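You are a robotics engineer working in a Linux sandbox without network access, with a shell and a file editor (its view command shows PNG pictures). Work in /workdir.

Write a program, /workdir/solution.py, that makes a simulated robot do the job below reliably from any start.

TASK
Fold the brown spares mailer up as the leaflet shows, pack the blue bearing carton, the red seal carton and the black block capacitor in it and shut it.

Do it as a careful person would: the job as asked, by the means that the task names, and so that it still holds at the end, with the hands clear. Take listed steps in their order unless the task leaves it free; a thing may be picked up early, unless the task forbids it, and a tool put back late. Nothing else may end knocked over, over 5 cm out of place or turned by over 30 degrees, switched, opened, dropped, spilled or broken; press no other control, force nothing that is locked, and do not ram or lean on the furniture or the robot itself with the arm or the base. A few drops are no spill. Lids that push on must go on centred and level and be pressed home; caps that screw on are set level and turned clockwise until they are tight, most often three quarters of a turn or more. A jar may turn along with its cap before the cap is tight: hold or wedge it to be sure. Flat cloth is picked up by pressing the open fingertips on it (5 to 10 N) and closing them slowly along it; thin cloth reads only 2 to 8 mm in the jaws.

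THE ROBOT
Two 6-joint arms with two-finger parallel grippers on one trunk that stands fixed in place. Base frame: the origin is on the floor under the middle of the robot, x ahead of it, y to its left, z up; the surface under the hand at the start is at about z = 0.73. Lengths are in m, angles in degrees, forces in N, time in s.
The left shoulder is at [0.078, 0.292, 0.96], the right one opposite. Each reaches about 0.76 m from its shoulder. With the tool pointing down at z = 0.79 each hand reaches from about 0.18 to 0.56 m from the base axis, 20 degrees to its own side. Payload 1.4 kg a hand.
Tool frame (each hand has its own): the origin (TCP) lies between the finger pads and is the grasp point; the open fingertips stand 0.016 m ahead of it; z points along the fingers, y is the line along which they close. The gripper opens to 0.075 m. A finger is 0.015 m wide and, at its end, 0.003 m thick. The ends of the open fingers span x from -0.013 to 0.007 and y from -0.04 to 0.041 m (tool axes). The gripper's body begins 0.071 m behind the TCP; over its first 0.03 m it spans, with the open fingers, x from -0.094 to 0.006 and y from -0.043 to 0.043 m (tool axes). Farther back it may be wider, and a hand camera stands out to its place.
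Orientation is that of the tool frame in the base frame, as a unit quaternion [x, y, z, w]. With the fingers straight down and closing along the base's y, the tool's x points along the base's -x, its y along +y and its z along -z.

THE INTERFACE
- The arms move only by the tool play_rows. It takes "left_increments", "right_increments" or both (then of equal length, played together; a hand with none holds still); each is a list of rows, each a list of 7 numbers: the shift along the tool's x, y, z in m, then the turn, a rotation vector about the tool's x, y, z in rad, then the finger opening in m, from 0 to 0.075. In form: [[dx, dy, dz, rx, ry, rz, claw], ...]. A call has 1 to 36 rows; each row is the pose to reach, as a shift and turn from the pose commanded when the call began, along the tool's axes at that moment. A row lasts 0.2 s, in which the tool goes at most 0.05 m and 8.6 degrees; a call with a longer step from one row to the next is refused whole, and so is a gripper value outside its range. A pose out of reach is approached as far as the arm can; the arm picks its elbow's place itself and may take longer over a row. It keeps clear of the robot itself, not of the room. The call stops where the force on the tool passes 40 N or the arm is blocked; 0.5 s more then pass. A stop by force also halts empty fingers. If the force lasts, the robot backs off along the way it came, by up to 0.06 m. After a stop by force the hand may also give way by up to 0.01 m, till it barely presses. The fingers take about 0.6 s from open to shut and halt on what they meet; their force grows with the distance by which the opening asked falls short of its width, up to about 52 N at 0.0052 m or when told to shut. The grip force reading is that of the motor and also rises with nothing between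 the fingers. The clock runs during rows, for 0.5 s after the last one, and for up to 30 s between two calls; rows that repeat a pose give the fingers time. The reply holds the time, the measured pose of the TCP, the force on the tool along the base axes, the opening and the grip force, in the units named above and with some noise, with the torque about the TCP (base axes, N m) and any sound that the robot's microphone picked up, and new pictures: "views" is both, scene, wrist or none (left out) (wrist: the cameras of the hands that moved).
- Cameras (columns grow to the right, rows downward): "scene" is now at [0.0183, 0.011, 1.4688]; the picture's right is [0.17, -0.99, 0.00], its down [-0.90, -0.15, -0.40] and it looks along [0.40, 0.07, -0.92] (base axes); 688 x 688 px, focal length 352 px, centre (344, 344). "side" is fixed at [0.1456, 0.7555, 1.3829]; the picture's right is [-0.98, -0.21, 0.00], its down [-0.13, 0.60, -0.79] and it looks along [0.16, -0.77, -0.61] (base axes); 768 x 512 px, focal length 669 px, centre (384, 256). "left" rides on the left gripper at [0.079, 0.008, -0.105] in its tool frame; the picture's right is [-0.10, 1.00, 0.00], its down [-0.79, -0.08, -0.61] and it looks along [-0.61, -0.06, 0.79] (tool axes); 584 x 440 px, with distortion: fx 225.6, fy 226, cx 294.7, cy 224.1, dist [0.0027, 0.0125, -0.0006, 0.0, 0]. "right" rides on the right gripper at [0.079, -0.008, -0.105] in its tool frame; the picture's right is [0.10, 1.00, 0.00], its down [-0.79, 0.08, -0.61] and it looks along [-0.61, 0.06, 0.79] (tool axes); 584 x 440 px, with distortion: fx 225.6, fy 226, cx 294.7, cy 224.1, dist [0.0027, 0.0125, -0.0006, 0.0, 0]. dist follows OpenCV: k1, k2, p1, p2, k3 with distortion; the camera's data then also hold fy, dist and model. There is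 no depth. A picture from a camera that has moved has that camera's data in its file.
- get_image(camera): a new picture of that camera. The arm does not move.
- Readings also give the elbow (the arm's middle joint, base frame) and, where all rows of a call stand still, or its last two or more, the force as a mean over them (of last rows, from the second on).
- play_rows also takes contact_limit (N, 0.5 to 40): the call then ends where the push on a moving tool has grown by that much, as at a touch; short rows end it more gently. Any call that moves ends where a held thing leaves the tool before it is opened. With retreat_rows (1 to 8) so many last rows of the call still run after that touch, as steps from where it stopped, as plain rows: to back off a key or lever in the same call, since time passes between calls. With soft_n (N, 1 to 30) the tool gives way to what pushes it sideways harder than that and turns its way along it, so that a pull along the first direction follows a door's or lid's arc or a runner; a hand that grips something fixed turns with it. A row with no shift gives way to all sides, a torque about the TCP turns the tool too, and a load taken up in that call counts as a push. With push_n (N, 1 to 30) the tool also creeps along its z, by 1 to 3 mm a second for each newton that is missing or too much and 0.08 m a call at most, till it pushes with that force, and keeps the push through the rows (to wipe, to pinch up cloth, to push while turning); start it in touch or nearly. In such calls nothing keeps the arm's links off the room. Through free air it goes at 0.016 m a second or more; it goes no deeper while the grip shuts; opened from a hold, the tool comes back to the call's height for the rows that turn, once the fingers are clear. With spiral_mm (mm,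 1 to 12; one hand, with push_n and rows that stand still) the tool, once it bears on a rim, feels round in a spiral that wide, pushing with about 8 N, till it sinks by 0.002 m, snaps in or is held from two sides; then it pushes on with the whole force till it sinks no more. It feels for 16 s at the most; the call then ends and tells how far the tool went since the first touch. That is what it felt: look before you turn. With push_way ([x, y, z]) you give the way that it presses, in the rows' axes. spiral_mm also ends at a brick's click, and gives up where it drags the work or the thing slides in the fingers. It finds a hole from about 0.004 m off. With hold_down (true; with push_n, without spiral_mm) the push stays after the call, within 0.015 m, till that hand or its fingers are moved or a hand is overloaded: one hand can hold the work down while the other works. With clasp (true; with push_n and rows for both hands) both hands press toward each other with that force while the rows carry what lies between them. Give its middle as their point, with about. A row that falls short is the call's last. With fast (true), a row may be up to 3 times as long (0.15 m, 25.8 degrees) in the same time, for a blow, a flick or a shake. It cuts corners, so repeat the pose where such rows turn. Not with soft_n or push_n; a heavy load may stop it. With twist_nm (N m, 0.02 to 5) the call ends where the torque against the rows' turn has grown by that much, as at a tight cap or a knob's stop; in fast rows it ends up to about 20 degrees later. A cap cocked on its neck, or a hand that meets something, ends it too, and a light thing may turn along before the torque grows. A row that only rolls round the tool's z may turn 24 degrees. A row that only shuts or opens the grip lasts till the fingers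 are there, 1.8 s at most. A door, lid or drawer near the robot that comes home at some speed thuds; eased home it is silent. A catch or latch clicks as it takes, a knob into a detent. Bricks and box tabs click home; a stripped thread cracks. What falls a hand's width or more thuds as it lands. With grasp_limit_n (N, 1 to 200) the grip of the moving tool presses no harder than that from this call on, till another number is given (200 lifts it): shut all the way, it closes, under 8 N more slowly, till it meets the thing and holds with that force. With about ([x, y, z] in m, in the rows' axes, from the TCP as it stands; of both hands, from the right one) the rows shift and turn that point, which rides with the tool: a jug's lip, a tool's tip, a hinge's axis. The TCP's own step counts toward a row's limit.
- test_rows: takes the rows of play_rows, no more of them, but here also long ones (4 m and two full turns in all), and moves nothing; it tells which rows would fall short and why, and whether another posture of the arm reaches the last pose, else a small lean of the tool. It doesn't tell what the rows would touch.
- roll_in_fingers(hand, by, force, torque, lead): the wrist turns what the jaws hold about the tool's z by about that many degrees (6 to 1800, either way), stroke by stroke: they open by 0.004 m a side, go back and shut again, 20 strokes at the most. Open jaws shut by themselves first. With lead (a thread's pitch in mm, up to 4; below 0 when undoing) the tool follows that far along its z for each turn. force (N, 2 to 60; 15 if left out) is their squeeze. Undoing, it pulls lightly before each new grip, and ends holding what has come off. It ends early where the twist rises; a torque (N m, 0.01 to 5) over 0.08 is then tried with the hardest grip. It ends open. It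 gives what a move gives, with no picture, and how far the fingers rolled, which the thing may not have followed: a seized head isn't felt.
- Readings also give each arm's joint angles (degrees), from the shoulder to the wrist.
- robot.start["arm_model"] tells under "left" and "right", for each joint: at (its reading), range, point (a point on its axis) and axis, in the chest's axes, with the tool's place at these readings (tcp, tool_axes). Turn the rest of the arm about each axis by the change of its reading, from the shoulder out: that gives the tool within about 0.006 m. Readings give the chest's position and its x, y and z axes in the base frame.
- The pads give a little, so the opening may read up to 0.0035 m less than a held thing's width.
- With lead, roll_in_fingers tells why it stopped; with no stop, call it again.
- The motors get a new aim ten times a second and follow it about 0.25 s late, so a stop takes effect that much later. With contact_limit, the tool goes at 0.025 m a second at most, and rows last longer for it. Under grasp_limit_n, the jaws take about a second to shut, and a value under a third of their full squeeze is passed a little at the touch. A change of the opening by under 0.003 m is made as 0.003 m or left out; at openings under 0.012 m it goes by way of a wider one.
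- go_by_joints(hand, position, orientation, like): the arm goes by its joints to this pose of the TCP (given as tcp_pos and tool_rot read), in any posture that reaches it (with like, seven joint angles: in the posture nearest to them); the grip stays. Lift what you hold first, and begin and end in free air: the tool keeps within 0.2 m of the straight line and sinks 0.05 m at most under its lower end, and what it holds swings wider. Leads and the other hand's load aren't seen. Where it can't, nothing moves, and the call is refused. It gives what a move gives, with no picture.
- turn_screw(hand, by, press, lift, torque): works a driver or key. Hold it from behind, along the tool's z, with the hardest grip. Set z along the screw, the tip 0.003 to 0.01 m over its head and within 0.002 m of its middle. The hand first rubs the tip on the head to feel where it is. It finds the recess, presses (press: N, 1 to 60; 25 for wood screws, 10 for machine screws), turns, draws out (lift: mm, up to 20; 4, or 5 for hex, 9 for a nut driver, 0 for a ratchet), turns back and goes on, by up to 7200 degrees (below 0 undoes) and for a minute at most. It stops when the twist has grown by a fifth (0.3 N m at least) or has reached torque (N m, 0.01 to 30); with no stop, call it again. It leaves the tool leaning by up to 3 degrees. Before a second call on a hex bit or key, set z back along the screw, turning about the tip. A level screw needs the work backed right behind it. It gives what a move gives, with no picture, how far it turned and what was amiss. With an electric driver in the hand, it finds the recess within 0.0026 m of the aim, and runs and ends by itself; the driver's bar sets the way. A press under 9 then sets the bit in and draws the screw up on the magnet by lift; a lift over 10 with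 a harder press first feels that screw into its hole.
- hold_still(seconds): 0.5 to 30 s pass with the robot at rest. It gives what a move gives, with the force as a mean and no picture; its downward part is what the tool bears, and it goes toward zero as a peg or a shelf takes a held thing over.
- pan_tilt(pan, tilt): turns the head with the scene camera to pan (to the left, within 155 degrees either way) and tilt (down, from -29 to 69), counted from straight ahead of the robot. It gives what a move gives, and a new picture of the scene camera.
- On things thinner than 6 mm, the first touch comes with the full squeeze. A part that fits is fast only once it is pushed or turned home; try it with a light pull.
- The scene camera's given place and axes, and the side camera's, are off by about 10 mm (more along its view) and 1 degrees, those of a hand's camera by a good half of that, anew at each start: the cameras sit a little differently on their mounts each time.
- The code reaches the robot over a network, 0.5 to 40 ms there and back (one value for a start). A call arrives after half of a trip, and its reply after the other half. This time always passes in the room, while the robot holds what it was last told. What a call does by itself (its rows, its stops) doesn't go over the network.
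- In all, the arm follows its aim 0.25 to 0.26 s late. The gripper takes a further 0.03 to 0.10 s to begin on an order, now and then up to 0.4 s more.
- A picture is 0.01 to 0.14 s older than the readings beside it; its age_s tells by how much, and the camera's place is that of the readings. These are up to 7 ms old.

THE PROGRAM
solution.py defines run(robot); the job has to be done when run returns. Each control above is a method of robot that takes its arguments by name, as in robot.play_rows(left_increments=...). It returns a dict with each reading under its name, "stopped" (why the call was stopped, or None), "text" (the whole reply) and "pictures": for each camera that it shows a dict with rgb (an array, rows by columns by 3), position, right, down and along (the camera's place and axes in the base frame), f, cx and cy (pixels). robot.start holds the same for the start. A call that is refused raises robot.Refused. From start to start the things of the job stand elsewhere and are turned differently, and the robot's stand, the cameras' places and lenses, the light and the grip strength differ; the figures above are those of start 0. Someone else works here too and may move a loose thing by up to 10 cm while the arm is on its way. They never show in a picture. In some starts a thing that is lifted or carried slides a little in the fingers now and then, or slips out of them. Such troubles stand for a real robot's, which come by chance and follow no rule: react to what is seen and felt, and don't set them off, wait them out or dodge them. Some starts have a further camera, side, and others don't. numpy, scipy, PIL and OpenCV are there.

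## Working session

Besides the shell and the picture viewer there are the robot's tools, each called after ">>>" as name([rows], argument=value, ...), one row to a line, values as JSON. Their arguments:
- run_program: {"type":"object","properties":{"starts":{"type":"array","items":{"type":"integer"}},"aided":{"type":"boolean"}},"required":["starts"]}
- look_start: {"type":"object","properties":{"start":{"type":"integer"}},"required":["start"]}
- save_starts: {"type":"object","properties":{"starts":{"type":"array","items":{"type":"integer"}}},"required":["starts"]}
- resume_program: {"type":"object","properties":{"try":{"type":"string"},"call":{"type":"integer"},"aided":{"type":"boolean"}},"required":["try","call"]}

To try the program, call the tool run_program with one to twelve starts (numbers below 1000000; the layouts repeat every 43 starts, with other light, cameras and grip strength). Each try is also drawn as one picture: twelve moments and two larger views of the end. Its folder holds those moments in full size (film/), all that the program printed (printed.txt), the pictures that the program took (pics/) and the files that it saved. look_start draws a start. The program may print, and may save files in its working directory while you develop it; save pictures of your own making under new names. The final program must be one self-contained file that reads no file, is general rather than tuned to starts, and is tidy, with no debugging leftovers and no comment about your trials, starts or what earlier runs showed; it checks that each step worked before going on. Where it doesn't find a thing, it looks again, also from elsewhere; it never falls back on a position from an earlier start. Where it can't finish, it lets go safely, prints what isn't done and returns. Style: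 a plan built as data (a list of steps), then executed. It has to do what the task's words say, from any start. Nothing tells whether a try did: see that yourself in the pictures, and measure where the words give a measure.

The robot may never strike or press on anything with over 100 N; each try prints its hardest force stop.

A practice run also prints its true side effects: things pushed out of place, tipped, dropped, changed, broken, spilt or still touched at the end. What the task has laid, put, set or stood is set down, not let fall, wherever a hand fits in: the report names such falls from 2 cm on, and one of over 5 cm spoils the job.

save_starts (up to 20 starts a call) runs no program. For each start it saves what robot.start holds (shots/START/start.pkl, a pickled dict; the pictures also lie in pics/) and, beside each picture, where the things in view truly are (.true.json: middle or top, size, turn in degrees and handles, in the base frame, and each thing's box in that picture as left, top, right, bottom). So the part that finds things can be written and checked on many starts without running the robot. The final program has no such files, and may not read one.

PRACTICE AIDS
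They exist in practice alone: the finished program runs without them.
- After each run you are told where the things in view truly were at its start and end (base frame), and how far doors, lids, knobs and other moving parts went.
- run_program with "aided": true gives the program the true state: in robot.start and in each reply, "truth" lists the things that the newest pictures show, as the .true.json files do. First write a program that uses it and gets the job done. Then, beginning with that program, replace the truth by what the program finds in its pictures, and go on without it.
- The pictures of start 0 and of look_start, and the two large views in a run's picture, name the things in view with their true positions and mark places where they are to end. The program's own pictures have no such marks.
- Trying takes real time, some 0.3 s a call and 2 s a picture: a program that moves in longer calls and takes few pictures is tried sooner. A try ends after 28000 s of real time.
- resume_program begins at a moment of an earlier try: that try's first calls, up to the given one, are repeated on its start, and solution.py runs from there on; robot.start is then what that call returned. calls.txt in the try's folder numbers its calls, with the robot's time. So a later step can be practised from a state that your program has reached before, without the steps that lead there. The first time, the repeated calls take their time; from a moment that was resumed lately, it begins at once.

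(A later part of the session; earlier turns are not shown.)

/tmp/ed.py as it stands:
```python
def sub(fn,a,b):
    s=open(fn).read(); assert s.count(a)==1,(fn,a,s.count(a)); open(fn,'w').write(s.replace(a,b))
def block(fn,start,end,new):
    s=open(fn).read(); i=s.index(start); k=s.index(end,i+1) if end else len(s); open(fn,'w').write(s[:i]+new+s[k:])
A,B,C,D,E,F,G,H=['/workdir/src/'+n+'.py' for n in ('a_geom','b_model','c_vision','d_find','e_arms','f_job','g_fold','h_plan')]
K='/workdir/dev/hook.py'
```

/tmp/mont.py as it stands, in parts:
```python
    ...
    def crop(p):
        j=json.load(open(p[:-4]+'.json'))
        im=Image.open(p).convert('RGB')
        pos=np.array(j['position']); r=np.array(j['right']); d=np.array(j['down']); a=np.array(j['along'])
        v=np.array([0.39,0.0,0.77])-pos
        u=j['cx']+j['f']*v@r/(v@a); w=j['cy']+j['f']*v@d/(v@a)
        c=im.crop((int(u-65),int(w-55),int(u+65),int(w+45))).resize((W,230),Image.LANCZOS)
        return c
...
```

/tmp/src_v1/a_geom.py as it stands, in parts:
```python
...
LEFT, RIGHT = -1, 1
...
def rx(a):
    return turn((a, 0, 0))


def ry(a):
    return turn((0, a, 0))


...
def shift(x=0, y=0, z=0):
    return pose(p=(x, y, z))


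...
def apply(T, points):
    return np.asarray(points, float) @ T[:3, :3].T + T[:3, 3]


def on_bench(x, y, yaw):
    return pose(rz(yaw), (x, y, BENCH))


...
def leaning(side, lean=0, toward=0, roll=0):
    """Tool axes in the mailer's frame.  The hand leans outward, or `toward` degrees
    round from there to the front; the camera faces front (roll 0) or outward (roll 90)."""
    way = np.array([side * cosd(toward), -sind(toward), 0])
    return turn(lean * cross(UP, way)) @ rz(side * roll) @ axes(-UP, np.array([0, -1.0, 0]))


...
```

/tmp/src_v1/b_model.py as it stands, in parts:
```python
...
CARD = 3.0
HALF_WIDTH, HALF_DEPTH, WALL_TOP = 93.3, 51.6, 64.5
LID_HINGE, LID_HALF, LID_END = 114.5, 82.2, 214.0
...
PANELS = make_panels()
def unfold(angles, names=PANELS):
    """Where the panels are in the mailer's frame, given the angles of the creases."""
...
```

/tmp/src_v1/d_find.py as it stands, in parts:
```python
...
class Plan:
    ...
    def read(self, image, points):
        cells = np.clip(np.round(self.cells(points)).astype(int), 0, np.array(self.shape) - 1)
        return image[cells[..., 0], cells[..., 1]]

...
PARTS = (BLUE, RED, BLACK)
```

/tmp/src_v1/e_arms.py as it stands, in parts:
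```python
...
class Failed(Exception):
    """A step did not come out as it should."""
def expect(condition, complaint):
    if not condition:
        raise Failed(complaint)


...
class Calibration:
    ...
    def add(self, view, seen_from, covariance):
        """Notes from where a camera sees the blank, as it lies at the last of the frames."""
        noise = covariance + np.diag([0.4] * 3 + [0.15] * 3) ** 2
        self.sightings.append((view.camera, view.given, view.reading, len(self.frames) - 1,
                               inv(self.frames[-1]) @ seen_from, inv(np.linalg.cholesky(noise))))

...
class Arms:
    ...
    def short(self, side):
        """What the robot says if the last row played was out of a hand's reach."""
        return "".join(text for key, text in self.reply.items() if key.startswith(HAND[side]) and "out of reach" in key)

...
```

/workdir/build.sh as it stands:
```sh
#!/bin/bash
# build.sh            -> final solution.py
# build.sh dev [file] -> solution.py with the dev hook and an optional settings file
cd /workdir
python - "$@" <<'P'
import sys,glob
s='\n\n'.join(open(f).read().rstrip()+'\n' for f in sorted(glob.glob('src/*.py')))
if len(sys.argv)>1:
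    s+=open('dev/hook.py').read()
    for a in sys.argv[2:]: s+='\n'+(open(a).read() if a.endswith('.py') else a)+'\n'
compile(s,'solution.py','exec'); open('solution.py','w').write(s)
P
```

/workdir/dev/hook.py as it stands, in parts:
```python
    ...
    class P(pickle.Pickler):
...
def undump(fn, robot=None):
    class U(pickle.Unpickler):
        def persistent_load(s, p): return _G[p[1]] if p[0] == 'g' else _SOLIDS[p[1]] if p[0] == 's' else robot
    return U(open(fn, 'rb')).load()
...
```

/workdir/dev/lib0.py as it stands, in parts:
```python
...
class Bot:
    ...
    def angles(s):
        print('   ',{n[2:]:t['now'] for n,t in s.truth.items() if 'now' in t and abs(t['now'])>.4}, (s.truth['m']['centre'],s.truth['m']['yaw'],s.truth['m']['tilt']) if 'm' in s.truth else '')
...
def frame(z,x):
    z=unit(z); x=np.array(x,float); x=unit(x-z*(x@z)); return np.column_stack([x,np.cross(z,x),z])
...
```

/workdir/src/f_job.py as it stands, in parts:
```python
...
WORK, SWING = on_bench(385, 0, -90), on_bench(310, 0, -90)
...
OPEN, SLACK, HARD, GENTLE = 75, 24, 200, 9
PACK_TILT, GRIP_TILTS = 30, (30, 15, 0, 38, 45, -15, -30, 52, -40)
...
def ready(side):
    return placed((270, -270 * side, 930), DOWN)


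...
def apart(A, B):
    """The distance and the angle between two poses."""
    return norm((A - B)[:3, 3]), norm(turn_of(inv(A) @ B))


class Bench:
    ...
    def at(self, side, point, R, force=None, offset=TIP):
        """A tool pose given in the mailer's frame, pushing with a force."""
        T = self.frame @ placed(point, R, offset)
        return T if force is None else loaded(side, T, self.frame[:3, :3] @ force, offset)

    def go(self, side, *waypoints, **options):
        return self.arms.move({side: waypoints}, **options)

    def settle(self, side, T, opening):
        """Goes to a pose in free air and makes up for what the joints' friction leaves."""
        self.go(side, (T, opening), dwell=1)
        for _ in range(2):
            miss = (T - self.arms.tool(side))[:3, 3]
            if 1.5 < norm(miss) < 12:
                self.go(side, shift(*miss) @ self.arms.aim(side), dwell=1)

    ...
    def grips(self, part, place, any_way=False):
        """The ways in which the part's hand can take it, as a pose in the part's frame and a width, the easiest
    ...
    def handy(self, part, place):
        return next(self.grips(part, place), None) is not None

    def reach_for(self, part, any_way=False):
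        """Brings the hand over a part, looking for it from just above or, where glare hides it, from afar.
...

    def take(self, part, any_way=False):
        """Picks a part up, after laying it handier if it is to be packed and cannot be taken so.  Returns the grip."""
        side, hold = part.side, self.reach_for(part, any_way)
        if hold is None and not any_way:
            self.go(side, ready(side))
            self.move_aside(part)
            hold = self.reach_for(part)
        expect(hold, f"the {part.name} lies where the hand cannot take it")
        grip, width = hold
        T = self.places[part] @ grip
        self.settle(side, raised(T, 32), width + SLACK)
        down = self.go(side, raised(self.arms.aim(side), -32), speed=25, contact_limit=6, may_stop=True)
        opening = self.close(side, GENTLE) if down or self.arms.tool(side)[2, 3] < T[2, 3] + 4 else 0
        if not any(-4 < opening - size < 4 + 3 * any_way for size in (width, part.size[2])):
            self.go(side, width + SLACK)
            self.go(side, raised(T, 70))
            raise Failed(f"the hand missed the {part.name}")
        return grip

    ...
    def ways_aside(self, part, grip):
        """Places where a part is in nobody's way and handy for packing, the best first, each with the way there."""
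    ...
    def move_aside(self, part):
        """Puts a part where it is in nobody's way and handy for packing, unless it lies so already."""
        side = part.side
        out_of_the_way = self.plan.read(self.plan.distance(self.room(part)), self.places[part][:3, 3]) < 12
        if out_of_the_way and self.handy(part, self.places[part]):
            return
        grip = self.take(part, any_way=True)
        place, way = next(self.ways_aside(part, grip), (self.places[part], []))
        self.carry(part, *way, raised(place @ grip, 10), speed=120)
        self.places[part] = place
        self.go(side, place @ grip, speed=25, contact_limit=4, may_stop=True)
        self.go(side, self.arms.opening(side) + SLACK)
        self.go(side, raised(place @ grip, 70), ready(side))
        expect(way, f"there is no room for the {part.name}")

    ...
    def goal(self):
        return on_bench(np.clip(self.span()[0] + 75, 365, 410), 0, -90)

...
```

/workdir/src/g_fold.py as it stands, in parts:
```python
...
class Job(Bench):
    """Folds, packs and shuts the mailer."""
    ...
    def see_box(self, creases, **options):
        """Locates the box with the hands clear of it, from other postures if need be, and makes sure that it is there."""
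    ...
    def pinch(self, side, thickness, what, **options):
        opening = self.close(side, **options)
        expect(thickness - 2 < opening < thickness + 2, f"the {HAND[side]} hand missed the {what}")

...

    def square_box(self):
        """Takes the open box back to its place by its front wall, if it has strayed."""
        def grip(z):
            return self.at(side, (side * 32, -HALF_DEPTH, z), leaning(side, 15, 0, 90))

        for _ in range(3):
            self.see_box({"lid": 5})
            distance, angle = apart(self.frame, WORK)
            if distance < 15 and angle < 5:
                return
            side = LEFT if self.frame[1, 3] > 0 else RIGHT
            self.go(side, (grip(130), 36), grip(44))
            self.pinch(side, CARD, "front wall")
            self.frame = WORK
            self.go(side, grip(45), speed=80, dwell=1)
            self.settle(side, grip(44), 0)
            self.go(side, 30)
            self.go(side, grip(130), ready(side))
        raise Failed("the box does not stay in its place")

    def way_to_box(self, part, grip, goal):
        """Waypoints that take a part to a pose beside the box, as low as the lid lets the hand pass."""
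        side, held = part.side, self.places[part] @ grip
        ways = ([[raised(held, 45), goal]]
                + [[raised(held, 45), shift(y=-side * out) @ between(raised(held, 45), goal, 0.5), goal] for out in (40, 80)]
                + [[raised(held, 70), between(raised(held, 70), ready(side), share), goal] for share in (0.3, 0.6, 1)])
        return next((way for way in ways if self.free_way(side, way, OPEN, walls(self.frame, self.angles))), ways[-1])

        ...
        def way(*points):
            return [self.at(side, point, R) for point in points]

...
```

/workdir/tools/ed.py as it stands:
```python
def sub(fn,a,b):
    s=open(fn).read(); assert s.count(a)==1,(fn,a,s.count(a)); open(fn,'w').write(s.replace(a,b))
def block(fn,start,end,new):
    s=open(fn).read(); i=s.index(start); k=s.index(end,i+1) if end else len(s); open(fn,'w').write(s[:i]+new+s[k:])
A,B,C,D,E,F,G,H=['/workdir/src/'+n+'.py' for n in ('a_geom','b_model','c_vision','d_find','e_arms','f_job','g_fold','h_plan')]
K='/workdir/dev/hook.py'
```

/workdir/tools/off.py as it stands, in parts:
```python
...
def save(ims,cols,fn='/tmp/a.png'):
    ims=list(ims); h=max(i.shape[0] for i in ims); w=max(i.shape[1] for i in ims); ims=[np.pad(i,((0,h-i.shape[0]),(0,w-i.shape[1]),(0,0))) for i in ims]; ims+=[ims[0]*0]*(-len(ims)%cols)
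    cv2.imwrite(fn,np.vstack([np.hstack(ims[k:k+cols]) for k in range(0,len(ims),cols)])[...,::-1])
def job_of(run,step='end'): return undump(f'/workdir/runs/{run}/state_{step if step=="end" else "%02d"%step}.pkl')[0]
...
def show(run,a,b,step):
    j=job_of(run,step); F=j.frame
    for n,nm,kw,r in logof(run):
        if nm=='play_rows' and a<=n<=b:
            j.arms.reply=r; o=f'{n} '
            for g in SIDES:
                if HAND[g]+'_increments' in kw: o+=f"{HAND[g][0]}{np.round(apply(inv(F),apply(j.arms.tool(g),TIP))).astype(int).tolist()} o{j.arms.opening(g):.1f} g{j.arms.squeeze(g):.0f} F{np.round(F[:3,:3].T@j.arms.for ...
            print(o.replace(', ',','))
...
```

```bash
cd /workdir && python3 - <<'EOF'
exec(open('/workdir/tools/ed.py').read())
block(G,'    def square_box(self):','    def way_to_box(','''    def slide_box(self, goal):
        """Slides the open box along the bench by its front wall."""
        def grip(z):
            return self.at(side, (side * 32, -HALF_DEPTH, z), leaning(side, 15, 0, 90))

        side = LEFT if self.frame[1, 3] + goal[1, 3] > 0 else RIGHT
        self.go(side, (grip(130), 36), grip(44))
        self.pinch(side, CARD, "front wall")
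        self.frame = goal
        self.go(side, grip(45), speed=80, dwell=1)
        self.settle(side, grip(44), 0)
        self.go(side, 30)
        self.go(side, grip(130), ready(side))

    def square_box(self):
        """Takes the open box back to its place, if it has strayed."""
        for _ in range(3):
            self.see_box({"lid": 5})
            distance, angle = apart(self.frame, WORK)
            if distance < 15 and angle < 5:
                return
            self.slide_box(WORK)
        raise Failed("the box does not stay in its place")

    def lay_handy(self, part):
        """Lays a part so that it can be taken for packing.  If it lies close to the box, that makes way meanwhile."""
        side = part.side
        out = -side * self.places[part][1, 3]
        self.go(side, ready(side))
        if out < 190:
            self.slide_box(shift(y=side * min(240 - out, 140)) @ WORK)
            self.see_box({"lid": 5})
        self.move_aside(part)
        self.square_box()

''')
block(F,'    def take(self, part, any_way=False):','        T = self.places[part] @ grip\n','''    def take(self, part, hold, leeway=0):
        """Picks up the part that the hand has reached for.  Returns the grip."""
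        expect(hold, f"the {part.name} lies where the hand cannot take it")
        side, (grip, width) = part.side, hold
''')
sub(F,'opening - size < 4 + 3 * any_way for','opening - size < 4 + leeway for')
sub(F,'grip = self.take(part, any_way=True)','grip = self.take(part, self.reach_for(part, any_way=True), leeway=3)')
sub(G,'''        side = part.side
        grip = self.take(part)
''','''        side, hold = part.side, self.reach_for(part)
        if hold is None:
            self.lay_handy(part)
            hold = self.reach_for(part)
        grip = self.take(part, hold)
''')
EOF
cat > /tmp/tmap.py <<'EOF'
exec(open('/workdir/tools/off.py').read())
from multiprocessing import Pool
j=job_of('125_start268',21); j.frame=WORK
def cell(a):
    k,x,out=a; part=PARTS[k]; side=part.side; n=[0,0,0]
    for yaw in (10,55,100,145):
        j.places={part:on_bench(x,-side*out,yaw)}; j.frame=WORK
        if j.handy(part,j.places[part]): n[0]+=1; continue
        if out<190: j.frame=shift(y=side*min(240-out,140))@WORK
        g=next(j.grips(part,j.places[part],True),None)
        if g is None: n[2]+=1; continue
        if next(j.ways_aside(part,g[0]),None) is None: n[1]+=1
    return n
xs=(280,310,340,370,400,430,460,500,560); outs=(20,70,115,150,185,195,230,280)
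if __name__=='__main__':
  import os; print(os.cpu_count())
  with Pool(4) as P:
    for k in (2,0):
        cells=[(k,x,o) for x in xs for o in outs if not (315<x<455 and o<110)]
        R=dict(zip(cells,P.map(cell,cells,1)))
        print(PARTS[k].name,'(handy, no way, no grip)'); print('    ',*(f'{o:4d}' for o in outs))
        for x in xs: print(x,' ',*(' '+''.join(map(str,R[k,x,o])) if (k,x,o) in R else '  --' for o in outs))
EOF
time timeout 560 python3 /tmp/tmap.py
```

```text
2
black block capacitor (handy, no way, no grip)
       20   70  115  150  185  195  230  280
280    000  000  000  100  100  100  100  100
310    000  000  000  200  200  200  200  200
340     --   --  000  100  300  400  400  400
370     --   --  000  000  200  300  400  400
400     --   --  000  000  100  100  400  400
430     --   --  000  000  000  000  400  400
460    002  000  000  000  000  000  300  400
500    002  000  000  000  000  100  300  400
560    000  000  000  100  300  300  300  300
blue bearing carton (handy, no way, no grip)
       20   70  115  150  185  195  230  280
280    000  000  000  200  400  200  200  200
310    000  000  000  200  200  400  400  400
340     --   --  000  200  400  400  400  400
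370     --   --  000  000  200  200  400  400
400     --   --  000  000  000  000  400  400
430     --   --  000  000  000  000  200  400
460    000  000  000  000  000  000  200  400
500    000  000  000  000  000  000  400  400
560    000  000  000  000  400  400  400  400
real	0m35.861s
user	1m10.312s
sys	0m0.295s
```

```bash
cd /workdir && ./build.sh dev "VERBOSE=lambda i: True" && python3 -c "
exec(open('/workdir/tools/off.py').read()); print(undump('runs/125_start268/state_21.pkl')[1])"
```

```text
379
```

>>> resume_program(try="125_start268", call=379)

```text
start 268: the program ran to its end; ended at 720 s after 148 calls; force stops 0; side effects: none; picture: runs/126_start268/film.png
truly, at the start (base frame, m): brown spares mailer middle [0.328, 0.025, 0.731], turned -60.0 degrees; blue bearing carton middle [0.374, 0.317, 0.738], turned -32.0 degrees; brown spares mailer inside top [0.331, 0.027, 0.733], turned -60.0 degrees; red seal carton middle [0.292, 0.291, 0.74], turned 143.0 degrees; black block capacitor middle [0.493, -0.227, 0.739], turned 5.0 degrees; brown spares mailer right front ear middle [0.315, -0.114, 0.731], turned to -0.0 degrees (shut 90.0, open 0.0); brown spares mailer right outer wall middle [0.391, -0.083, 0.731], turned to -0.0 degrees (shut 90.0, open 0.0); brown spares mailer right wall top middle [0.409, -0.113, 0.731], turned to -0.0 degrees (shut 90.0, open 0.0); brown spares mailer front wall middle [0.257, -0.017, 0.731], turned to 0.0 degrees (shut 90.0, open 0.0); brown spares mailer right inner wall middle [0.426, -0.142, 0.731], turned to -0.0 degrees (shut 90.0, open 0.0); brown spares mailer right back ear middle [0.455, -0.031, 0.731], turned to 0.0 degrees (shut 90.0, open 0.0); brown spares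 mailer left wall top middle [0.247, 0.163, 0.731], turned to -0.0 degrees (shut 90.0, open 0.0); brown spares mailer left outer wall middle [0.264, 0.133, 0.731], turned to -0.0 degrees (shut 90.0, open 0.0); brown spares mailer left inner wall middle [0.23, 0.192, 0.731], turned to -0.0 degrees (shut 90.0, open 0.0); brown spares mailer left back ear middle [0.341, 0.163, 0.731], turned to 0.0 degrees (shut 90.0, open 0.0); brown spares mailer back wall middle [0.399, 0.067, 0.731], turned to -0.0 degrees (shut 90.0, open 0.0)
truly, at the end (base frame, m): brown spares mailer middle [0.38, 0.004, 0.731], turned -87.0 degrees; brown spares mailer inside top [0.384, 0.004, 0.733], turned -87.0 degrees; red seal carton middle [0.378, 0.005, 0.743], turned 90.0 degrees; black block capacitor middle [0.381, -0.042, 0.742], turned 2.0 degrees; brown spares mailer right wall top middle [0.384, -0.087, 0.795], turned to 80.7 degrees (shut 90.0, open 0.0); brown spares mailer left wall top middle [0.376, 0.094, 0.795], turned to 80.0 degrees (shut 90.0, open 0.0); brown spares mailer right front ear middle [0.355, -0.088, 0.762], turned to 89.5 degrees (shut 90.0, open 0.0); brown spares mailer left front ear middle [0.347, 0.092, 0.762], turned to 89.5 degrees (shut 90.0, open 0.0); brown spares mailer right outer wall middle [0.384, -0.09, 0.763], turned to 89.6 degrees (shut 90.0, open 0.0); brown spares mailer left outer wall middle [0.376, 0.097, 0.763], turned to 89.6 degrees (shut 90.0, open 0.0); brown spares mailer right inner wall middle [0.384, -0.083, 0.765], turned to 98.5 degrees (shut 90.0, open 0.0); brown spares mailer left inner wall middle [0.376, 0.09, 0.765], turned to 99.2 degrees (shut 90.0, open 0.0); brown spares mailer right lid wing middle [0.385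, -0.073, 0.77], turned to 103.2 degrees (shut 90.0, open 0.0); brown spares mailer left lid wing middle [0.378, 0.082, 0.77], turned to 99.3 degrees (shut 90.0, open 0.0); brown spares mailer right back ear middle [0.412, -0.085, 0.761], turned to 89.5 degrees (shut 90.0, open 0.0); brown spares mailer left back ear middle [0.405, 0.095, 0.761], turned to 89.5 degrees (shut 90.0, open 0.0)
truly, parts that move: brown spares mailer right front ear turns from 90 (shut) to 0 (open) degrees: -0 at the start, -0 to 172 on the way, 89.5 at the end; brown spares mailer right outer wall turns from 90 (shut) to 0 (open) degrees: -0 at the start, -0 to 90.4 on the way, 89.6 at the end; brown spares mailer right wall top turns from 90 (shut) to 0 (open) degrees: -0 at the start, -0.1 to 98.1 on the way, 80.7 at the end; brown spares mailer front wall turns from 90 (shut) to 0 (open) degrees: 0 at the start, -24.8 to 90.8 on the way, 89.2 at the end; brown spares mailer right inner wall turns from 90 (shut) to 0 (open) degrees: -0 at the start, -0 to 111.2 on the way, 98.5 at the end; brown spares mailer right back ear turns from 90 (shut) to 0 (open) degrees: 0 at the start, 0 to 171 on the way, 89.5 at the end; brown spares mailer left wall top turns from 90 (shut) to 0 (open) degrees: -0 at the start, -0.1 to 98.1 on the way, 80 at the end; brown spares mailer left outer wall turns from 90 (shut) to 0 (open) degrees: -0 at the start, -4 to 90.4 on the way, 89.6 at the end
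resume 125_start268/state_21.pkl 21
21 [379-393] FAIL 385,-2,-90 lid-7 :: pack the black block capacitor: the black block capacitor slipped out
   bla None
21 [399] pack the black block: 386,2,-90 lid-5
22 [458] hold the lid: 389,1,-90
23 [467] fold the tuck flap: 384,-4,-90 tuck82
24 [482] fold the right wing: 
25 [497] let the lid go: 
26 [499] fold the left wing: 
27 [510] crease the lid: 386,-4,-91 lid15 tuck82 wL99 wR101
28 [516] shut the lid: 377,-3,-89 lid92
UNDONE []
```

```bash
cd /workdir && cat > dev/drops.py <<'EOF'
_carry = Job.carry
_dropped = set()
def _dropcarry(job, part, *way, **o):
    if sys._getframe(1).f_code.co_name == 'put_in' and not o and part not in _dropped and DROPS.get(part.name[:3]) is not None:
        _dropped.add(part); side = part.side
        T = job.at(side, (DROPS[part.name[:3]], -17, 88), ry(part.lean) @ rx(PACK_TILT) @ leaning(side))
        job.go(side, *way[:-2], T, laden=True, may_stop=True)
        job.go(side, 70, grasp_limit_n=HARD, may_stop=True)
        raise Failed('test drop')
    return _carry(job, part, *way, **o)
Job.carry = _dropcarry
EOF
./build.sh dev dev/drops.py "VERBOSE=lambda i: i<22; DROPS=dict(blu=-101,red=-84,bla=86)" && python3 -c "
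exec(open('/workdir/tools/off.py').read()); print([undump(f'runs/125_start{s}/state_19.pkl')[1] for s in (263,264,271)])"
```

```text
[302, 348, 311]
```

>>> resume_program(try="125_start263", call=302)

```text
start 263: the program ran to its end; ended at 807 s after 310 calls; force stops 1, the hardest at 45 N; side effects: pk capacitor was dropped, not set down; black block capacitor was let fall 7 cm into its place; picture: runs/127_start263/film.png
truly, at the start (base frame, m): brown spares mailer middle [0.219, 0.015, 0.731], turned -90.0 degrees; blue bearing carton middle [0.466, 0.137, 0.738], turned -54.0 degrees; brown spares mailer inside top [0.223, 0.015, 0.733], turned -90.0 degrees; red seal carton middle [0.366, 0.256, 0.74], turned 113.0 degrees; black block capacitor middle [0.304, -0.255, 0.739], turned 109.0 degrees; brown spares mailer right back ear middle [0.301, -0.097, 0.731], turned to 0.0 degrees (shut 90.0, open 0.0); brown spares mailer right outer wall middle [0.22, -0.11, 0.731], turned to -0.0 degrees (shut 90.0, open 0.0); brown spares mailer left back ear middle [0.301, 0.128, 0.731], turned to 0.0 degrees (shut 90.0, open 0.0); brown spares mailer right wall top middle [0.22, -0.145, 0.731], turned to -0.0 degrees (shut 90.0, open 0.0); brown spares mailer back wall middle [0.303, 0.015, 0.731], turned to -0.0 degrees (shut 90.0, open 0.0); brown spares mailer left lid wing middle [0.384, 0.12, 0.731], turned to 0.0 degrees (shut 90.0, open 0.0); brown spares mailer left outer wall middle [0.219, 0.14, 0.731], turned to -0.0 degrees (shut 90.0, open 0.0); brown spares mailer right inner wall middle [0.22, -0.179, 0.731], turned to -0.0 degrees (shut 90.0, open 0.0); brown spares mailer right front ear middle [0.138, -0.097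, 0.731], turned to -0.0 degrees (shut 90.0, open 0.0); brown spares mailer left wall top middle [0.219, 0.175, 0.731], turned to -0.0 degrees (shut 90.0, open 0.0); brown spares mailer right lid wing middle [0.384, -0.09, 0.731], turned to 0.0 degrees (shut 90.0, open 0.0)
truly, at the end (base frame, m): brown spares mailer middle [0.263, -0.018, 0.731], turned -80.0 degrees; blue bearing carton middle [0.255, 0.027, 0.741], turned 99.0 degrees; brown spares mailer inside top [0.267, -0.017, 0.733], turned -80.0 degrees; red seal carton middle [0.26, -0.009, 0.752], turned -81.0 degrees; black block capacitor middle [0.271, -0.057, 0.749], turned -170.0 degrees; brown spares mailer right wall top middle [0.279, -0.107, 0.795], turned to 80.4 degrees (shut 90.0, open 0.0); brown spares mailer right lid wing middle [0.273, -0.094, 0.804], turned to 103.1 degrees (shut 90.0, open 0.0); brown spares mailer left wall top middle [0.247, 0.071, 0.795], turned to 79.7 degrees (shut 90.0, open 0.0); brown spares mailer left lid wing middle [0.245, 0.059, 0.804], turned to 98.5 degrees (shut 90.0, open 0.0); brown spares mailer right front ear middle [0.251, -0.112, 0.761], turned to 89.5 degrees (shut 90.0, open 0.0); brown spares mailer right outer wall middle [0.28, -0.11, 0.763], turned to 89.6 degrees (shut 90.0, open 0.0); brown spares mailer right inner wall middle [0.279, -0.103, 0.765], turned to 98.8 degrees (shut 90.0, open 0.0); brown spares mailer left back ear middle [0.274, 0.076, 0.761], turned to 89.5 degrees (shut 90.0, open 0.0); brown spares mailer left outer wall middle [0.246, 0.074, 0.763], turned to 89.7 degrees (shut 90.0, open 0.0); brown spares mailer right back ear middle [0.307, -0.102, 0.761], turned to 89.5 degrees (shut 90.0, open 0.0); brown spares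 mailer left inner wall middle [0.247, 0.067, 0.765], turned to 99.5 degrees (shut 90.0, open 0.0)
truly, parts that move: brown spares mailer right back ear turns from 90 (shut) to 0 (open) degrees: 0 at the start, 0 to 168.5 on the way, 89.5 at the end; brown spares mailer right outer wall turns from 90 (shut) to 0 (open) degrees: -0 at the start, -0 to 90.4 on the way, 89.6 at the end; brown spares mailer left back ear turns from 90 (shut) to 0 (open) degrees: 0 at the start, -0.1 to 169.4 on the way, 89.5 at the end; brown spares mailer right wall top turns from 90 (shut) to 0 (open) degrees: -0 at the start, -0 to 98.2 on the way, 80.4 at the end; brown spares mailer back wall turns from 90 (shut) to 0 (open) degrees: -0 at the start, -0 to 138.5 on the way, 91.2 at the end; brown spares mailer left lid wing turns from 90 (shut) to 0 (open) degrees: 0 at the start, -1 to 172 on the way, 98.5 at the end; brown spares mailer left outer wall turns from 90 (shut) to 0 (open) degrees: -0 at the start, -4.9 to 90.4 on the way, 89.7 at the end; brown spares mailer right inner wall turns from 90 (shut) to 0 (open) degrees: -0 at the start, -0 to 108.6 on the way, 98.8 at the end
resume 125_start263/state_19.pkl 19
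19 [302-315] FAIL 384,-1,-90 lid-3 :: pack the blue bearing carton: test drop
   blu None
19 [320] pack the blue bearin: 387,-1,-91 lid-3
20 [380-393] FAIL 387,-1,-91 lid-3 :: pack the red seal carton: test drop
   red [-54.8 -13.7]
20 [398-414] FAIL 387,-1,-91 lid-3 :: pack the red seal carton: the red seal carton lay in the way of the lid's flaps
   red [-5. -1.]
20 [419] pack the red seal ca: 388,-4,-90 lid-4
21 [425-438] FAIL 388,-4,-90 lid-3 :: pack the black block capacitor: test drop
   bla [ 65.1 -16.6]
21 [443-459] FAIL 389,-4,-90 lid-3 :: pack the black block capacitor: the black block capacitor lay in the way of the lid's flaps
   bla [33.   3.2]
21 [464] pack the black block: 388,-4,-90 lid-3
   [492] STOP row 1 (right hand): the force on the tool passed its limit at
28 [533-547] FAIL 371,3,-89 lid43 :: shut the lid: the lid does not stay shut
28 [551-562] FAIL 318,7,-80 lid49 :: shut the lid: the lid does not stay shut
28 [566-577] FAIL 265,-0,-72 lid52 :: shut the lid: the lid does not stay shut
   [583] REACH left  row 12 (row 12: the arm would meet the robot's body; short by 0.006 m and 3.0 degrees)
   [585] REACH left  row 1 (row 1: the arm would meet the robot's body; short by 0.004 m and 2.0 degrees)
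   [587] REACH left  row 1 (row 1: the arm would meet the robot's body; short by 0.004 m and 3.0 degrees)
   [589] REACH left  row 1 (row 1: the arm would meet the robot's body; short by 0.009 m and 5.0 degrees)
   [591] REACH left  row 1 (row 1: the arm would meet the robot's body; short by 0.007 m and 3.0 degrees)
   [593] REACH left  row 2 (row 2: the arm would meet the robot's body; short by 0.006 m and 3.0 degrees)
   [595] REACH left  row 1 (row 1: the arm would meet the robot's body; short by 0.014 m and 6.0 degrees)
   [597] REACH left  row 3 (row 3: the arm would meet the robot's body; short by 0.016 m and 6.0 degrees)
28 [581-605] FAIL 265,-6,-77 lid51 :: shut the lid: the lid does not stay shut
UNDONE ['shut the lid']
```

```bash
cd /workdir && grep -A1 -E "pack the .*slipped out" runs/*/printed.txt | cut -c1-150 | grep -v '^--' | sed 's/printed.txt//; s/runs\///' | tail -40; python3 - <<'EOF'
from PIL import Image, ImageDraw
import numpy as np, glob, os
fs=sorted(glob.glob('runs/127_start263/pics/*.png'), key=lambda p:int(os.path.basename(p).split('_')[0]))
print(' '.join(os.path.basename(f)[:-4] for f in fs))
EOF
```

```text
082_start5/:21 [324-337] FAIL 384,-0,-91/384,-19,-94 lid-5/-2 tL93/80 :: pack the red seal carton: the red seal carton slipped out
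082_start5/-   [362] STOP stopped in row 2 (left hand): the force on the tool changed by as much as was asked; the commanded p
088_start2/:19 [467-490] FAIL 390,-1,-89/377,-10,-91 lid-2 tL85/79 :: pack the blue bearing carton: the blue bearing carton slipped ou
088_start2/-   [510] STOP stopped in row 2 (left hand): the force on the tool changed by as much as was asked; the commanded p
092_start64/:20 [317-329] FAIL 384,-1,-90/377,10,-88 lid-4 tL93/81 tR90/80 :: pack the red seal carton: the red seal carton slipped ou
092_start64/-   [361] STOP stopped in row 7 (right hand): the force on the tool changed by as much as was asked; the commanded 
094_start35/:20 [317-332] FAIL 384,0,-91/392,-8,-94 lid-3 :: pack the red seal carton: the red seal carton slipped out
094_start35/-27 [421] crease the lid: 387,-5,-89/394,-14,-91 lid14 tuck78/77 wL100/99 wR104/104 tR75/81 iR78/98
094_start42/:20 [319-333] FAIL 385,2,-91/385,-9,-93 lid-2/-2 tL86/80 iL94/99 :: pack the red seal carton: the red seal carton slipped 
094_start42/-   [420] REACH left  row 1 (row 1: the arm can't take that pose from this posture; short by 0.0 m and 3.0 degrees)
116_start112/:19 [368-382] FAIL 384,-2,-90/395,1,-90 lid-2/-1 tL73/80 iL89/99 :: pack the blue bearing carton: the blue bearing carton
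116_start112/-   [407] STOP row 6 (left hand): the held thing left the tool; the commande
116_start112/:19 [388-412] FAIL 383,-2,-90/395,1,-90 lid-1/-1 tL73/80 iL89/99 :: pack the blue bearing carton: the blue bearing carton
116_start112/-   [444] STOP row 6 (left hand): the held thing left the tool; the commande
116_start112/:20 [434-449] FAIL 384,-2,-90/395,1,-90 lid-1/-1 tL75/80 iL87/99 :: pack the red seal carton: the red seal carton slipped
116_start112/-   [482] STOP row 11 (right hand): the held thing left the tool; the comman
116_start112/:21 [473-487] FAIL 383,-2,-90/395,1,-90 lid-1/-1 iR91/99 :: pack the black block capacitor: the black block capacitor sli
116_start112/-21 [493-516] FAIL 384,-1,-90/395,1,-90 lid-1/-1 tR75/80 iR84/99 :: pack the black block capacitor: the hand missed the b
116_start124/:19 [355-369] FAIL 383,-0,-90/392,2,-89 lid-3/-1 tL75/81 iL86/98 :: pack the blue bearing carton: the blue bearing carton
116_start124/-19 [375-391] FAIL 383,-0,-90/392,2,-89 lid-2 tL72/81 iR92/100 :: pack the blue bearing carton: the blue bearing carton l
116_start126/:19 [366-381] FAIL 384,2,-91/378,12,-89 lid-4/-1 tL73/80 iL86/99 :: pack the blue bearing carton: the blue bearing carton
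116_start126/-19 [387-403] FAIL 384,1,-91/378,12,-89 lid-3 tL72/80 iL86/99 tR92/80 :: pack the blue bearing carton: the blue bearing c
122_start235/:19 [302-317] FAIL 383,0,-90 lid-6 :: pack the blue bearing carton: the blue bearing carton slipped out
122_start235/-   blu inside -0.12 [-10.6 -73.1] 125
122_start235/:20 [348-363] FAIL 383,1,-90 lid-7 :: pack the red seal carton: the red seal carton slipped out
122_start235/-   red inside -0.12 [-14.7 -73.1] 135
123_start239/:20 [363-378] FAIL 385,-0,-90 lid-3 :: pack the red seal carton: the red seal carton slipped out
123_start239/-   red None
124_start252/:pack the red seal carton: the red seal carton slipped out
124_start252/-The mailer is folded, packed and shut.
125_start267/:20 [356-370] FAIL 384,0,-90 lid-2 :: pack the red seal carton: the red seal carton slipped out
125_start267/-   red None
125_start268/:21 [379-393] FAIL 385,-2,-90 lid-8 :: pack the black block capacitor: the black block capacitor slipped out
125_start268/-   bla None
125_start273/:21 [360-376] FAIL 383,-2,-91 lid-1 :: pack the black block capacitor: the black block capacitor slipped out
125_start273/-   bla None
126_start268/:21 [379-393] FAIL 385,-2,-90 lid-7 :: pack the black block capacitor: the black block capacitor slipped out
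126_start268/-   bla None
343_scene 344_left 345_right 347_left 353_scene 354_left 355_right 361_scene 362_left 363_right 365_left 368_scene 369_left 370_right 378_scene 379_left 380_right 382_left 393_scene 394_left 395_right 402_scene 403_left 404_right 406_left 420_left 422_scene 423_left 424_right 426_left 432_scene 433_left 434_right 440_scene 441_left 442_right 444_left 453_scene 454_left 455_right 461_scene 462_left 463_right 465_left 467_scene 468_left 469_right 471_right 477_scene 478_left 479_right 485_scene 486_left 487_right 489_right 498_scene 499_left 500_right 506_scene 507_left 508_right 510_right 512_scene 513_left 514_right 518_scene 519_left 520_right 538_scene 539_left 540_right 573_scene 574_left 575_right 584_scene 585_left 586_right 587_scene 588_left 589_right 599_scene 600_left 601_right 602_scene 603_left 604_right 614_scene 615_left 616_right 617_scene 618_left 619_right 642_scene 643_left 644_right 645_scene 646_left 647_right 652_scene 653_left 654_right
```

```bash
cd /workdir && cat > tools/sheet.py <<'EOF'
import sys
from PIL import Image, ImageDraw
import numpy as np
run,names=sys.argv[1],sys.argv[2:]
sheet=Image.new('RGB',(4*400,(len(names)+3)//4*300))
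for i,n in enumerate(names):
    r=run
    if ':' in n: r,n=n.split(':')
    im=Image.open(f'/workdir/runs/{r}/pics/{n}.png').convert('RGB')
    im=im.crop((264,285,424,405)) if 'scene' in n else im.crop((130,10,450,250))
    im=im.resize((400,300),Image.LANCZOS)
    im=Image.fromarray((255*(np.asarray(im)/255.)**0.65).astype('uint8'))
    ImageDraw.Draw(im).text((4,4),n,fill='yellow')
    sheet.paste(im,(i%4*400,i//4*300))
sheet.save('/tmp/a.png')
EOF
python3 tools/sheet.py 127_start263 444_left 465_left 489_right 510_right 512_scene 573_scene 584_scene 599_scene; cat runs/116_start124/printed.txt runs/116_start126/printed.txt | grep -E "^(19|20|21|UNDONE)" | cut -c1-200; tail -2 runs/116_start124/calls.txt
```

```text
19 [355-369] FAIL 383,-0,-90/392,2,-89 lid-3/-1 tL75/81 iL86/98 :: pack the blue bearing carton: the blue bearing carton slipped out
19 [375-391] FAIL 383,-0,-90/392,2,-89 lid-2 tL72/81 iR92/100 :: pack the blue bearing carton: the blue bearing carton lies where the hand cannot take it
19 [395-411] FAIL 384,-1,-90/392,2,-89 lid-2/-1 tL70/81 iL78/98 :: pack the blue bearing carton: the hand missed the blue bearing carton
UNDONE []
19 [366-381] FAIL 384,2,-91/378,12,-89 lid-4/-1 tL73/80 iL86/99 :: pack the blue bearing carton: the blue bearing carton slipped out
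19 [387-403] FAIL 384,1,-91/378,12,-89 lid-3 tL72/80 iL86/99 tR92/80 :: pack the blue bearing carton: the blue bearing carton lies where the hand cannot take it
19 [407-423] FAIL 384,2,-91/378,12,-89 lid-5/-1 tL72/80 iL86/99 :: pack the blue bearing carton: the hand missed the blue bearing carton
UNDONE []
544 731.9 s get_image
545 731.9 s get_image
```

View /tmp/a.png

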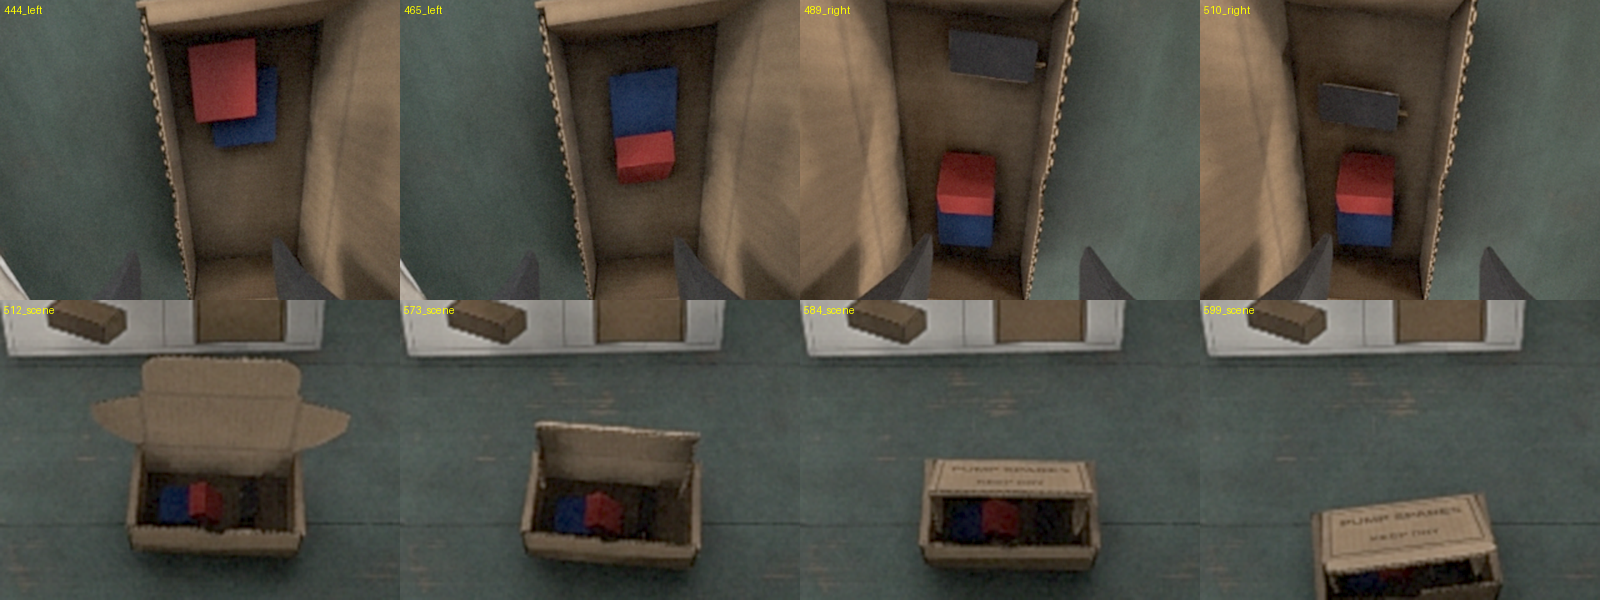

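```bash
cd /workdir && python3 - <<'EOF'
exec(open('/workdir/tools/off.py').read())
run='127_start263'
j=job_of(run,28); print({short(n):round(a) for n,a in j.angles.items()}, j.frame[:2,3])
show(run,533,562,28)
print('ref'); n=undump('runs/125_start263/state_28.pkl')[1]; j=job_of('125_start263',28); print({short(n):round(a) for n,a in j.angles.items()}); show('125_start263',n,n+9,28)
print('draw'); show(run,403,414,21)
print(PANELS['tuck'].outline.min(0),PANELS['tuck'].outline.max(0),LID_END,LID_HINGE)
for lid,tuck in ((45,102),(50,118),(58,120),(66,120),(70,110),(75,100),(82,95),(90,88)):
    P=unfold({'back':90,'lid':lid,'tuck':tuck})['tuck']; print(lid,tuck,apply(P,(0,PANELS['tuck'].outline[:,1].max(),0)))
EOF
sed -n '/def crease_lid/,/def on_lid/p' src/g_fold.py
```

```text
{'base': 0, 'front': 91, 'back': 93, 'lid': 9, 'tuck': 127, 'feL': 90, 'beL': 90, 'wL': 97, 'oL': 96, 'tL': 72, 'iL': 70, 'feR': 90, 'beR': 90, 'wR': 99, 'oR': 93, 'tR': 72, 'iR': 72} [377.2  -0.4]
534 l[-15,24,148] o35.9 g0 F[-1,-1,0] 
535 l[-16,-13,87] o39.6 g2 F[0,-2,3] 
538 l[-16,-15,85] o39.6 g2 F[-1,-2,6] 
539 l[-13,-40,70] o75.1 g0 F[1,2,9] 
540 l[-12,-42,64] o75.1 g0 F[0,4,7] 
541 l[-265,-121,199] o75.1 g0 F[1,1,2] 
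548 l[-264,-122,199] o75.1 g0 F[0,1,-1] 
549 l[-264,-122,199] o75.1 g0 F[0,-1,0] 
550 r[274,-92,200] o45.5 g0 F[0,0,1] 
551 r[274,-92,200] o45.5 g0 F[-1,1,0] 
552 l[-18,-8,148] o74.7 g0 F[0,-1,0] 
553 l[-19,-31,80] o40.7 g0 F[0,-4,12] 
554 l[-12,-66,68] o74.4 g0 F[0,1,10] 
555 l[-12,-68,67] o74.4 g0 F[0,5,20] 
556 l[-265,-120,200] o74.7 g0 F[1,2,-1] 
ref
{'base': 0, 'front': 91, 'back': 90, 'lid': 16, 'tuck': 79, 'feL': 90, 'beL': 88, 'wL': 100, 'oL': 95, 'tL': 90, 'iL': 99, 'feR': 90, 'beR': 90, 'wR': 104, 'oR': 92, 'tR': 91, 'iR': 100}
412 l[-15,20,156] o61.8 g0 F[2,0,1] 
413 l[-17,-23,84] o39.2 g2 F[0,-1,2] 
416 l[-17,-24,77] o39.2 g2 F[0,0,4] 
417 l[-14,-54,66] o74.7 g1 F[-1,1,4] 
418 l[-15,-56,64] o74.7 g1 F[0,1,11] 
419 l[-273,-122,200] o74.7 g0 F[0,1,1] 
draw
404 l[-275,-118,199] o73.3 g0 F[0,1,0] 
405 l[-58,-15,58] o14.4 g0 F[0,0,0] 
406 l[-58,-15,44] o14.4 g0 F[0,0,2] 
409 l[-58,-15,43] o14.4 g0 F[0,0,2] 
410 l[8,-3,43] o14.4 g0 F[0,0,0] 
411 l[-275,-118,199] o14.4 g0 F[1,1,1] 
[-77.7 214. ] [ 77.7 270. ] 214.0 114.5
45 102 [  0.  -49.3  87.8]
50 118 [  0.  -36.3  73.6]
58 120 [  0.  -34.7  61.2]
66 120 [  0.  -33.4  49.2]
70 110 [  0.  -41.9  42.4]
75 100 [  0.  -49.4  34.4]
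82 95 [  0.  -49.9  22.3]
90 88 [  0.  -49.9   8.4]
    def crease_lid(self):
        """Bends the lid forward by its wings and lets it go."""
        self.both(lambda side: [self.vee(side, -28, 4, 0, 45, 76, lid, -4 * UP) for lid in (10, 20, 30, 40)], speed=60)
        self.holds.clear()
        rows = ((-28, 4, 0, 45, 76), (-26, 20, 26, 45, 76), (-10, 30, 40, 48, 76), (12, 30, 45, 52, 76), (60, 26, 45, 60, 66))
        self.both(lambda side: [self.vee(side, *row, 20) for row in rows], speed=60)
        self.both(lambda side: [ready(side)])
        self.angles.update({"lid": 18, ("wing", LEFT): 100, ("wing", RIGHT): 100})
        self.locate({"lid": 8, "tuck": 8, ("wing", LEFT): 10, ("wing", RIGHT): 10})
        expect(min(self.angles["wing", side] for side in SIDES) > 86, "the wings do not stay in")

    def ridge(self, side, lid, tuck, tilt, above=0, press=0):
        """The hand astride the crease between lid and tuck flap, which it holds at an angle."""
        half = (180 - tuck) / 2
        opening = 80 * sind(half)
        depth = (opening / 2 - CARD / 2 / cosd(half)) * cosd(half) / sind(half)
        point = spot("lid", {"back": 90, "lid": lid}, (side * 15, LID_END, 0)) - (depth - above) * rx(lid - half) @ UP
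        return self.at(side, point, rx(tilt) @ leaning(side, 10, 0, 90), -press * UP), opening

    def on_lid(self, side, lid, up, tilt, opening, press):
```

```bash
cd /workdir && python3 - <<'EOF'
from PIL import Image, ImageDraw
import numpy as np
r='runs/127_start263/pics/'
items=[('538_scene',(284,285,404,405)),('573_scene',(284,285,404,405)),('584_scene',(284,285,404,405)),('575_right',(370,130,530,290)),('585_left',(40,130,200,290)),('586_right',(370,130,530,290))]
sheet=Image.new('RGB',(1440,960))
for i,(n,c) in enumerate(items):
    im=Image.open(r+n+'.png').convert('RGB').crop(c).resize((480,480),Image.LANCZOS)
    im=Image.fromarray((255*np.clip(np.asarray(im)/200.,0,1)**0.6).astype('uint8'))
    ImageDraw.Draw(im).text((4,4),n,fill='yellow'); sheet.paste(im,(i%3*480,i//3*480))
sheet.save('/tmp/a.png')
exec(open('/workdir/tools/off.py').read())
run='127_start263'
print([(k,undump(f'runs/{run}/state_{k}.pkl')[1]) for k in range(22,29)])
show(run,478,512,23)
EOF
sed -n '/def clamp_lid/,/def crease_lid/p' src/g_fold.py
```

```text
[(22, 470), (23, 479), (24, 499), (25, 514), (26, 516), (27, 527), (28, 533)]
480 r[49,104,207] o56.2 g0 F[1,1,0] 
481 l[-68,49,92] o2.2 g54 F[2,-2,3] r[48,74,210] o55.9 g0 F[-1,4,-1] 
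482 l[-67,49,93] o2.2 g54 F[2,-1,3] r[48,71,209] o55.9 g0 F[1,3,2] 
483 l[-67,48,93] o2.2 g54 F[-1,-1,4] r[48,62,207] o55.9 g0 F[5,3,6] 
484 l[-67,48,93] o2.2 g54 F[-1,-2,3] r[48,59,206] o55.9 g0 F[2,3,6] 
485 l[-66,46,94] o2.6 g54 F[-3,-2,2] r[49,54,190] o55.9 g0 F[2,4,7] 
486 l[-66,44,94] o2.6 g54 F[-3,-5,-2] r[49,49,181] o55.5 g0 F[5,7,10] 
487 l[-66,44,93] o3.0 g54 F[-4,-5,-4] r[49,44,181] o55.1 g0 F[7,8,12] 
488 l[-66,43,94] o3.3 g54 F[-5,-4,-3] r[47,38,178] o55.1 g0 F[7,7,13] 
489 l[-65,42,93] o3.0 g54 F[-3,-5,-2] r[44,38,172] o51.1 g0 F[10,5,23] 
490 l[-65,42,94] o3.0 g53 F[-3,-4,-2] r[44,37,169] o51.1 g0 F[9,5,25] 
491 l[-65,41,94] o3.0 g54 F[-3,-1,-3] r[43,44,162] o40.7 g0 F[8,0,33] 
492 l[-66,41,94] o2.2 g54 F[-2,-1,2] r[41,46,174] o27.4 g0 F[1,2,3] 
495 l[-64,37,94] o2.2 g54 F[-4,2,4] r[45,48,163] o26.3 g0 F[0,-3,38] 
496 l[-64,36,92] o2.2 g54 F[1,-1,2] r[152,42,196] o60.7 g0 F[0,-2,0] 
500 r[127,75,121] o49.6 g0 F[0,1,0] 
501 l[-65,39,92] o2.2 g54 F[1,-2,1] r[124,50,121] o52.5 g0 F[-1,1,-1] 
502 l[-65,38,92] o2.2 g54 F[-1,-3,2] r[116,36,121] o52.5 g0 F[1,3,-1] 
503 l[-65,38,92] o2.2 g54 F[0,-1,2] r[101,24,121] o52.5 g0 F[1,2,-1] 
504 l[-65,37,93] o2.2 g54 F[-1,-1,1] r[84,20,121] o49.6 g0 F[2,1,-1] 
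505 l[-65,36,93] o2.2 g54 F[-1,0,4] r[70,20,118] o42.5 g0 F[2,1,0] 
506 l[-63,35,93] o2.2 g54 F[0,1,4] r[61,24,114] o33.7 g0 F[2,-1,1] 
507 l[-63,34,93] o2.2 g54 F[0,2,4] r[58,29,112] o21.5 g1 F[1,-2,1] 
508 l[-63,34,93] o2.2 g53 F[0,1,4] r[58,27,111] o21.5 g0 F[2,-1,0] 
509 l[-66,38,92] o2.2 g54 F[-2,-2,7] r[57,32,110] o6.7 g7 F[3,0,5] 
510 r[57,31,110] o6.7 g7 F[3,1,4] 
511 r[57,31,110] o6.7 g7 F[3,0,5] 
512 r[57,31,110] o6.7 g7 F[3,1,5] 
    def clamp_lid(self, side):
        """Takes the lid low down by one edge, and sets the box square by it."""
        self.square_box()
        lid = self.angles["lid"] + self.angles["back"] - 90
        self.go(side, self.vee(side, 90, 20, 40, 56, 62, lid), self.vee(side, -20, 20, 40, 26, 72, lid))
        self.pinch(side, CARD, "lid")
        self.holds[side], self.frame = "lid", WORK
        self.go(side, self.vee(side, -20, 1.5, 0, 26, 72), self.vee(side, -20, 1.5, 0, 26, 72, force=-4 * UP), speed=60)
        self.angles["lid"] = 0
        self.locate()

    def unclamp_lid(self, side):
        self.holds.pop(side, None)
        self.go(side, 30)
        self.go(side, self.vee(side, 75, 15, 30, 55, 70))

    def fold_tuck(self, side):
        def finger(angle, radius, opening, out=-34, lean=76):
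            gap = 1.5 + 7 * sind(angle) + 7 * max(0, cosd(angle))
            return self.vee(side, out, radius * sind(angle) - gap * cosd(angle), opening,
                            LID_END - LID_HINGE + radius * cosd(angle) + gap * sind(angle), lean)

        self.go(side, self.vee(side, 80, -24, 55, 143, 62), self.vee(side, -34, -24, 55, 143, 76))
        rows = ((12, 44, 55), (28, 44, 55), (46, 43, 55), (68, 42, 55), (90, 41, 55), (112, 40, 50), (132, 39, 42), (150, 38, 28))
        self.stroke(side, [(*finger(*row), effort("tuck", {"back": 90, "tuck": row[0]}, (0, LID_END + row[1]))) for row in rows],
                    [finger(*row) for row in ((125, 40, 48), (100, 44, 60), (75, 48, 60), (65, 48, 60), (65, 48, 60, 70, 62))])
        self.angles["tuck"] = 80
        self.locate({"tuck": 12}, [{"tuck": angle} for angle in (0, 25, 50)])
        expect(self.angles["tuck"] > 60, "the tuck flap does not stay in")

    def fold_wing(self, side):
        """Strokes a wing over and pinches it flat on the lid."""
        name = ("wing", side)

        def mark(angle, radius, opening, up):
            ahead = radius * sind(angle) - 1.5 * cosd(angle) * (2 + cosd(angle))
            return (*self.vee(side, radius * cosd(angle) + 2 * sind(angle), ahead, opening, up),
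                    effort(name, {"back": 90, name: angle}, (side * (LID_HALF + radius), 170)))

        self.go(side, self.vee(side, 75, -24, 50, 56, 64), self.vee(side, 42, -20, 50, 56))
        rows = ((15, 42, 52, 56), (40, 42, 52, 56), (65, 41, 52, 55), (90, 40, 50, 53),
                (112, 38, 43, 50), (132, 35, 34, 47), (150, 32, 22, 45))
        self.stroke(side, [mark(*row) for row in rows],
                    [self.vee(side, -29, 5, 8, 45), self.vee(side, -28, 4, 0, 45, force=-3 * UP)])
        opening = self.close(side)
        expect(1.5 * CARD < opening < 4 * CARD, "the wing did not fold over")
        self.angles[name], self.holds[side] = 170, "wing"

    def crease_lid(self):
```

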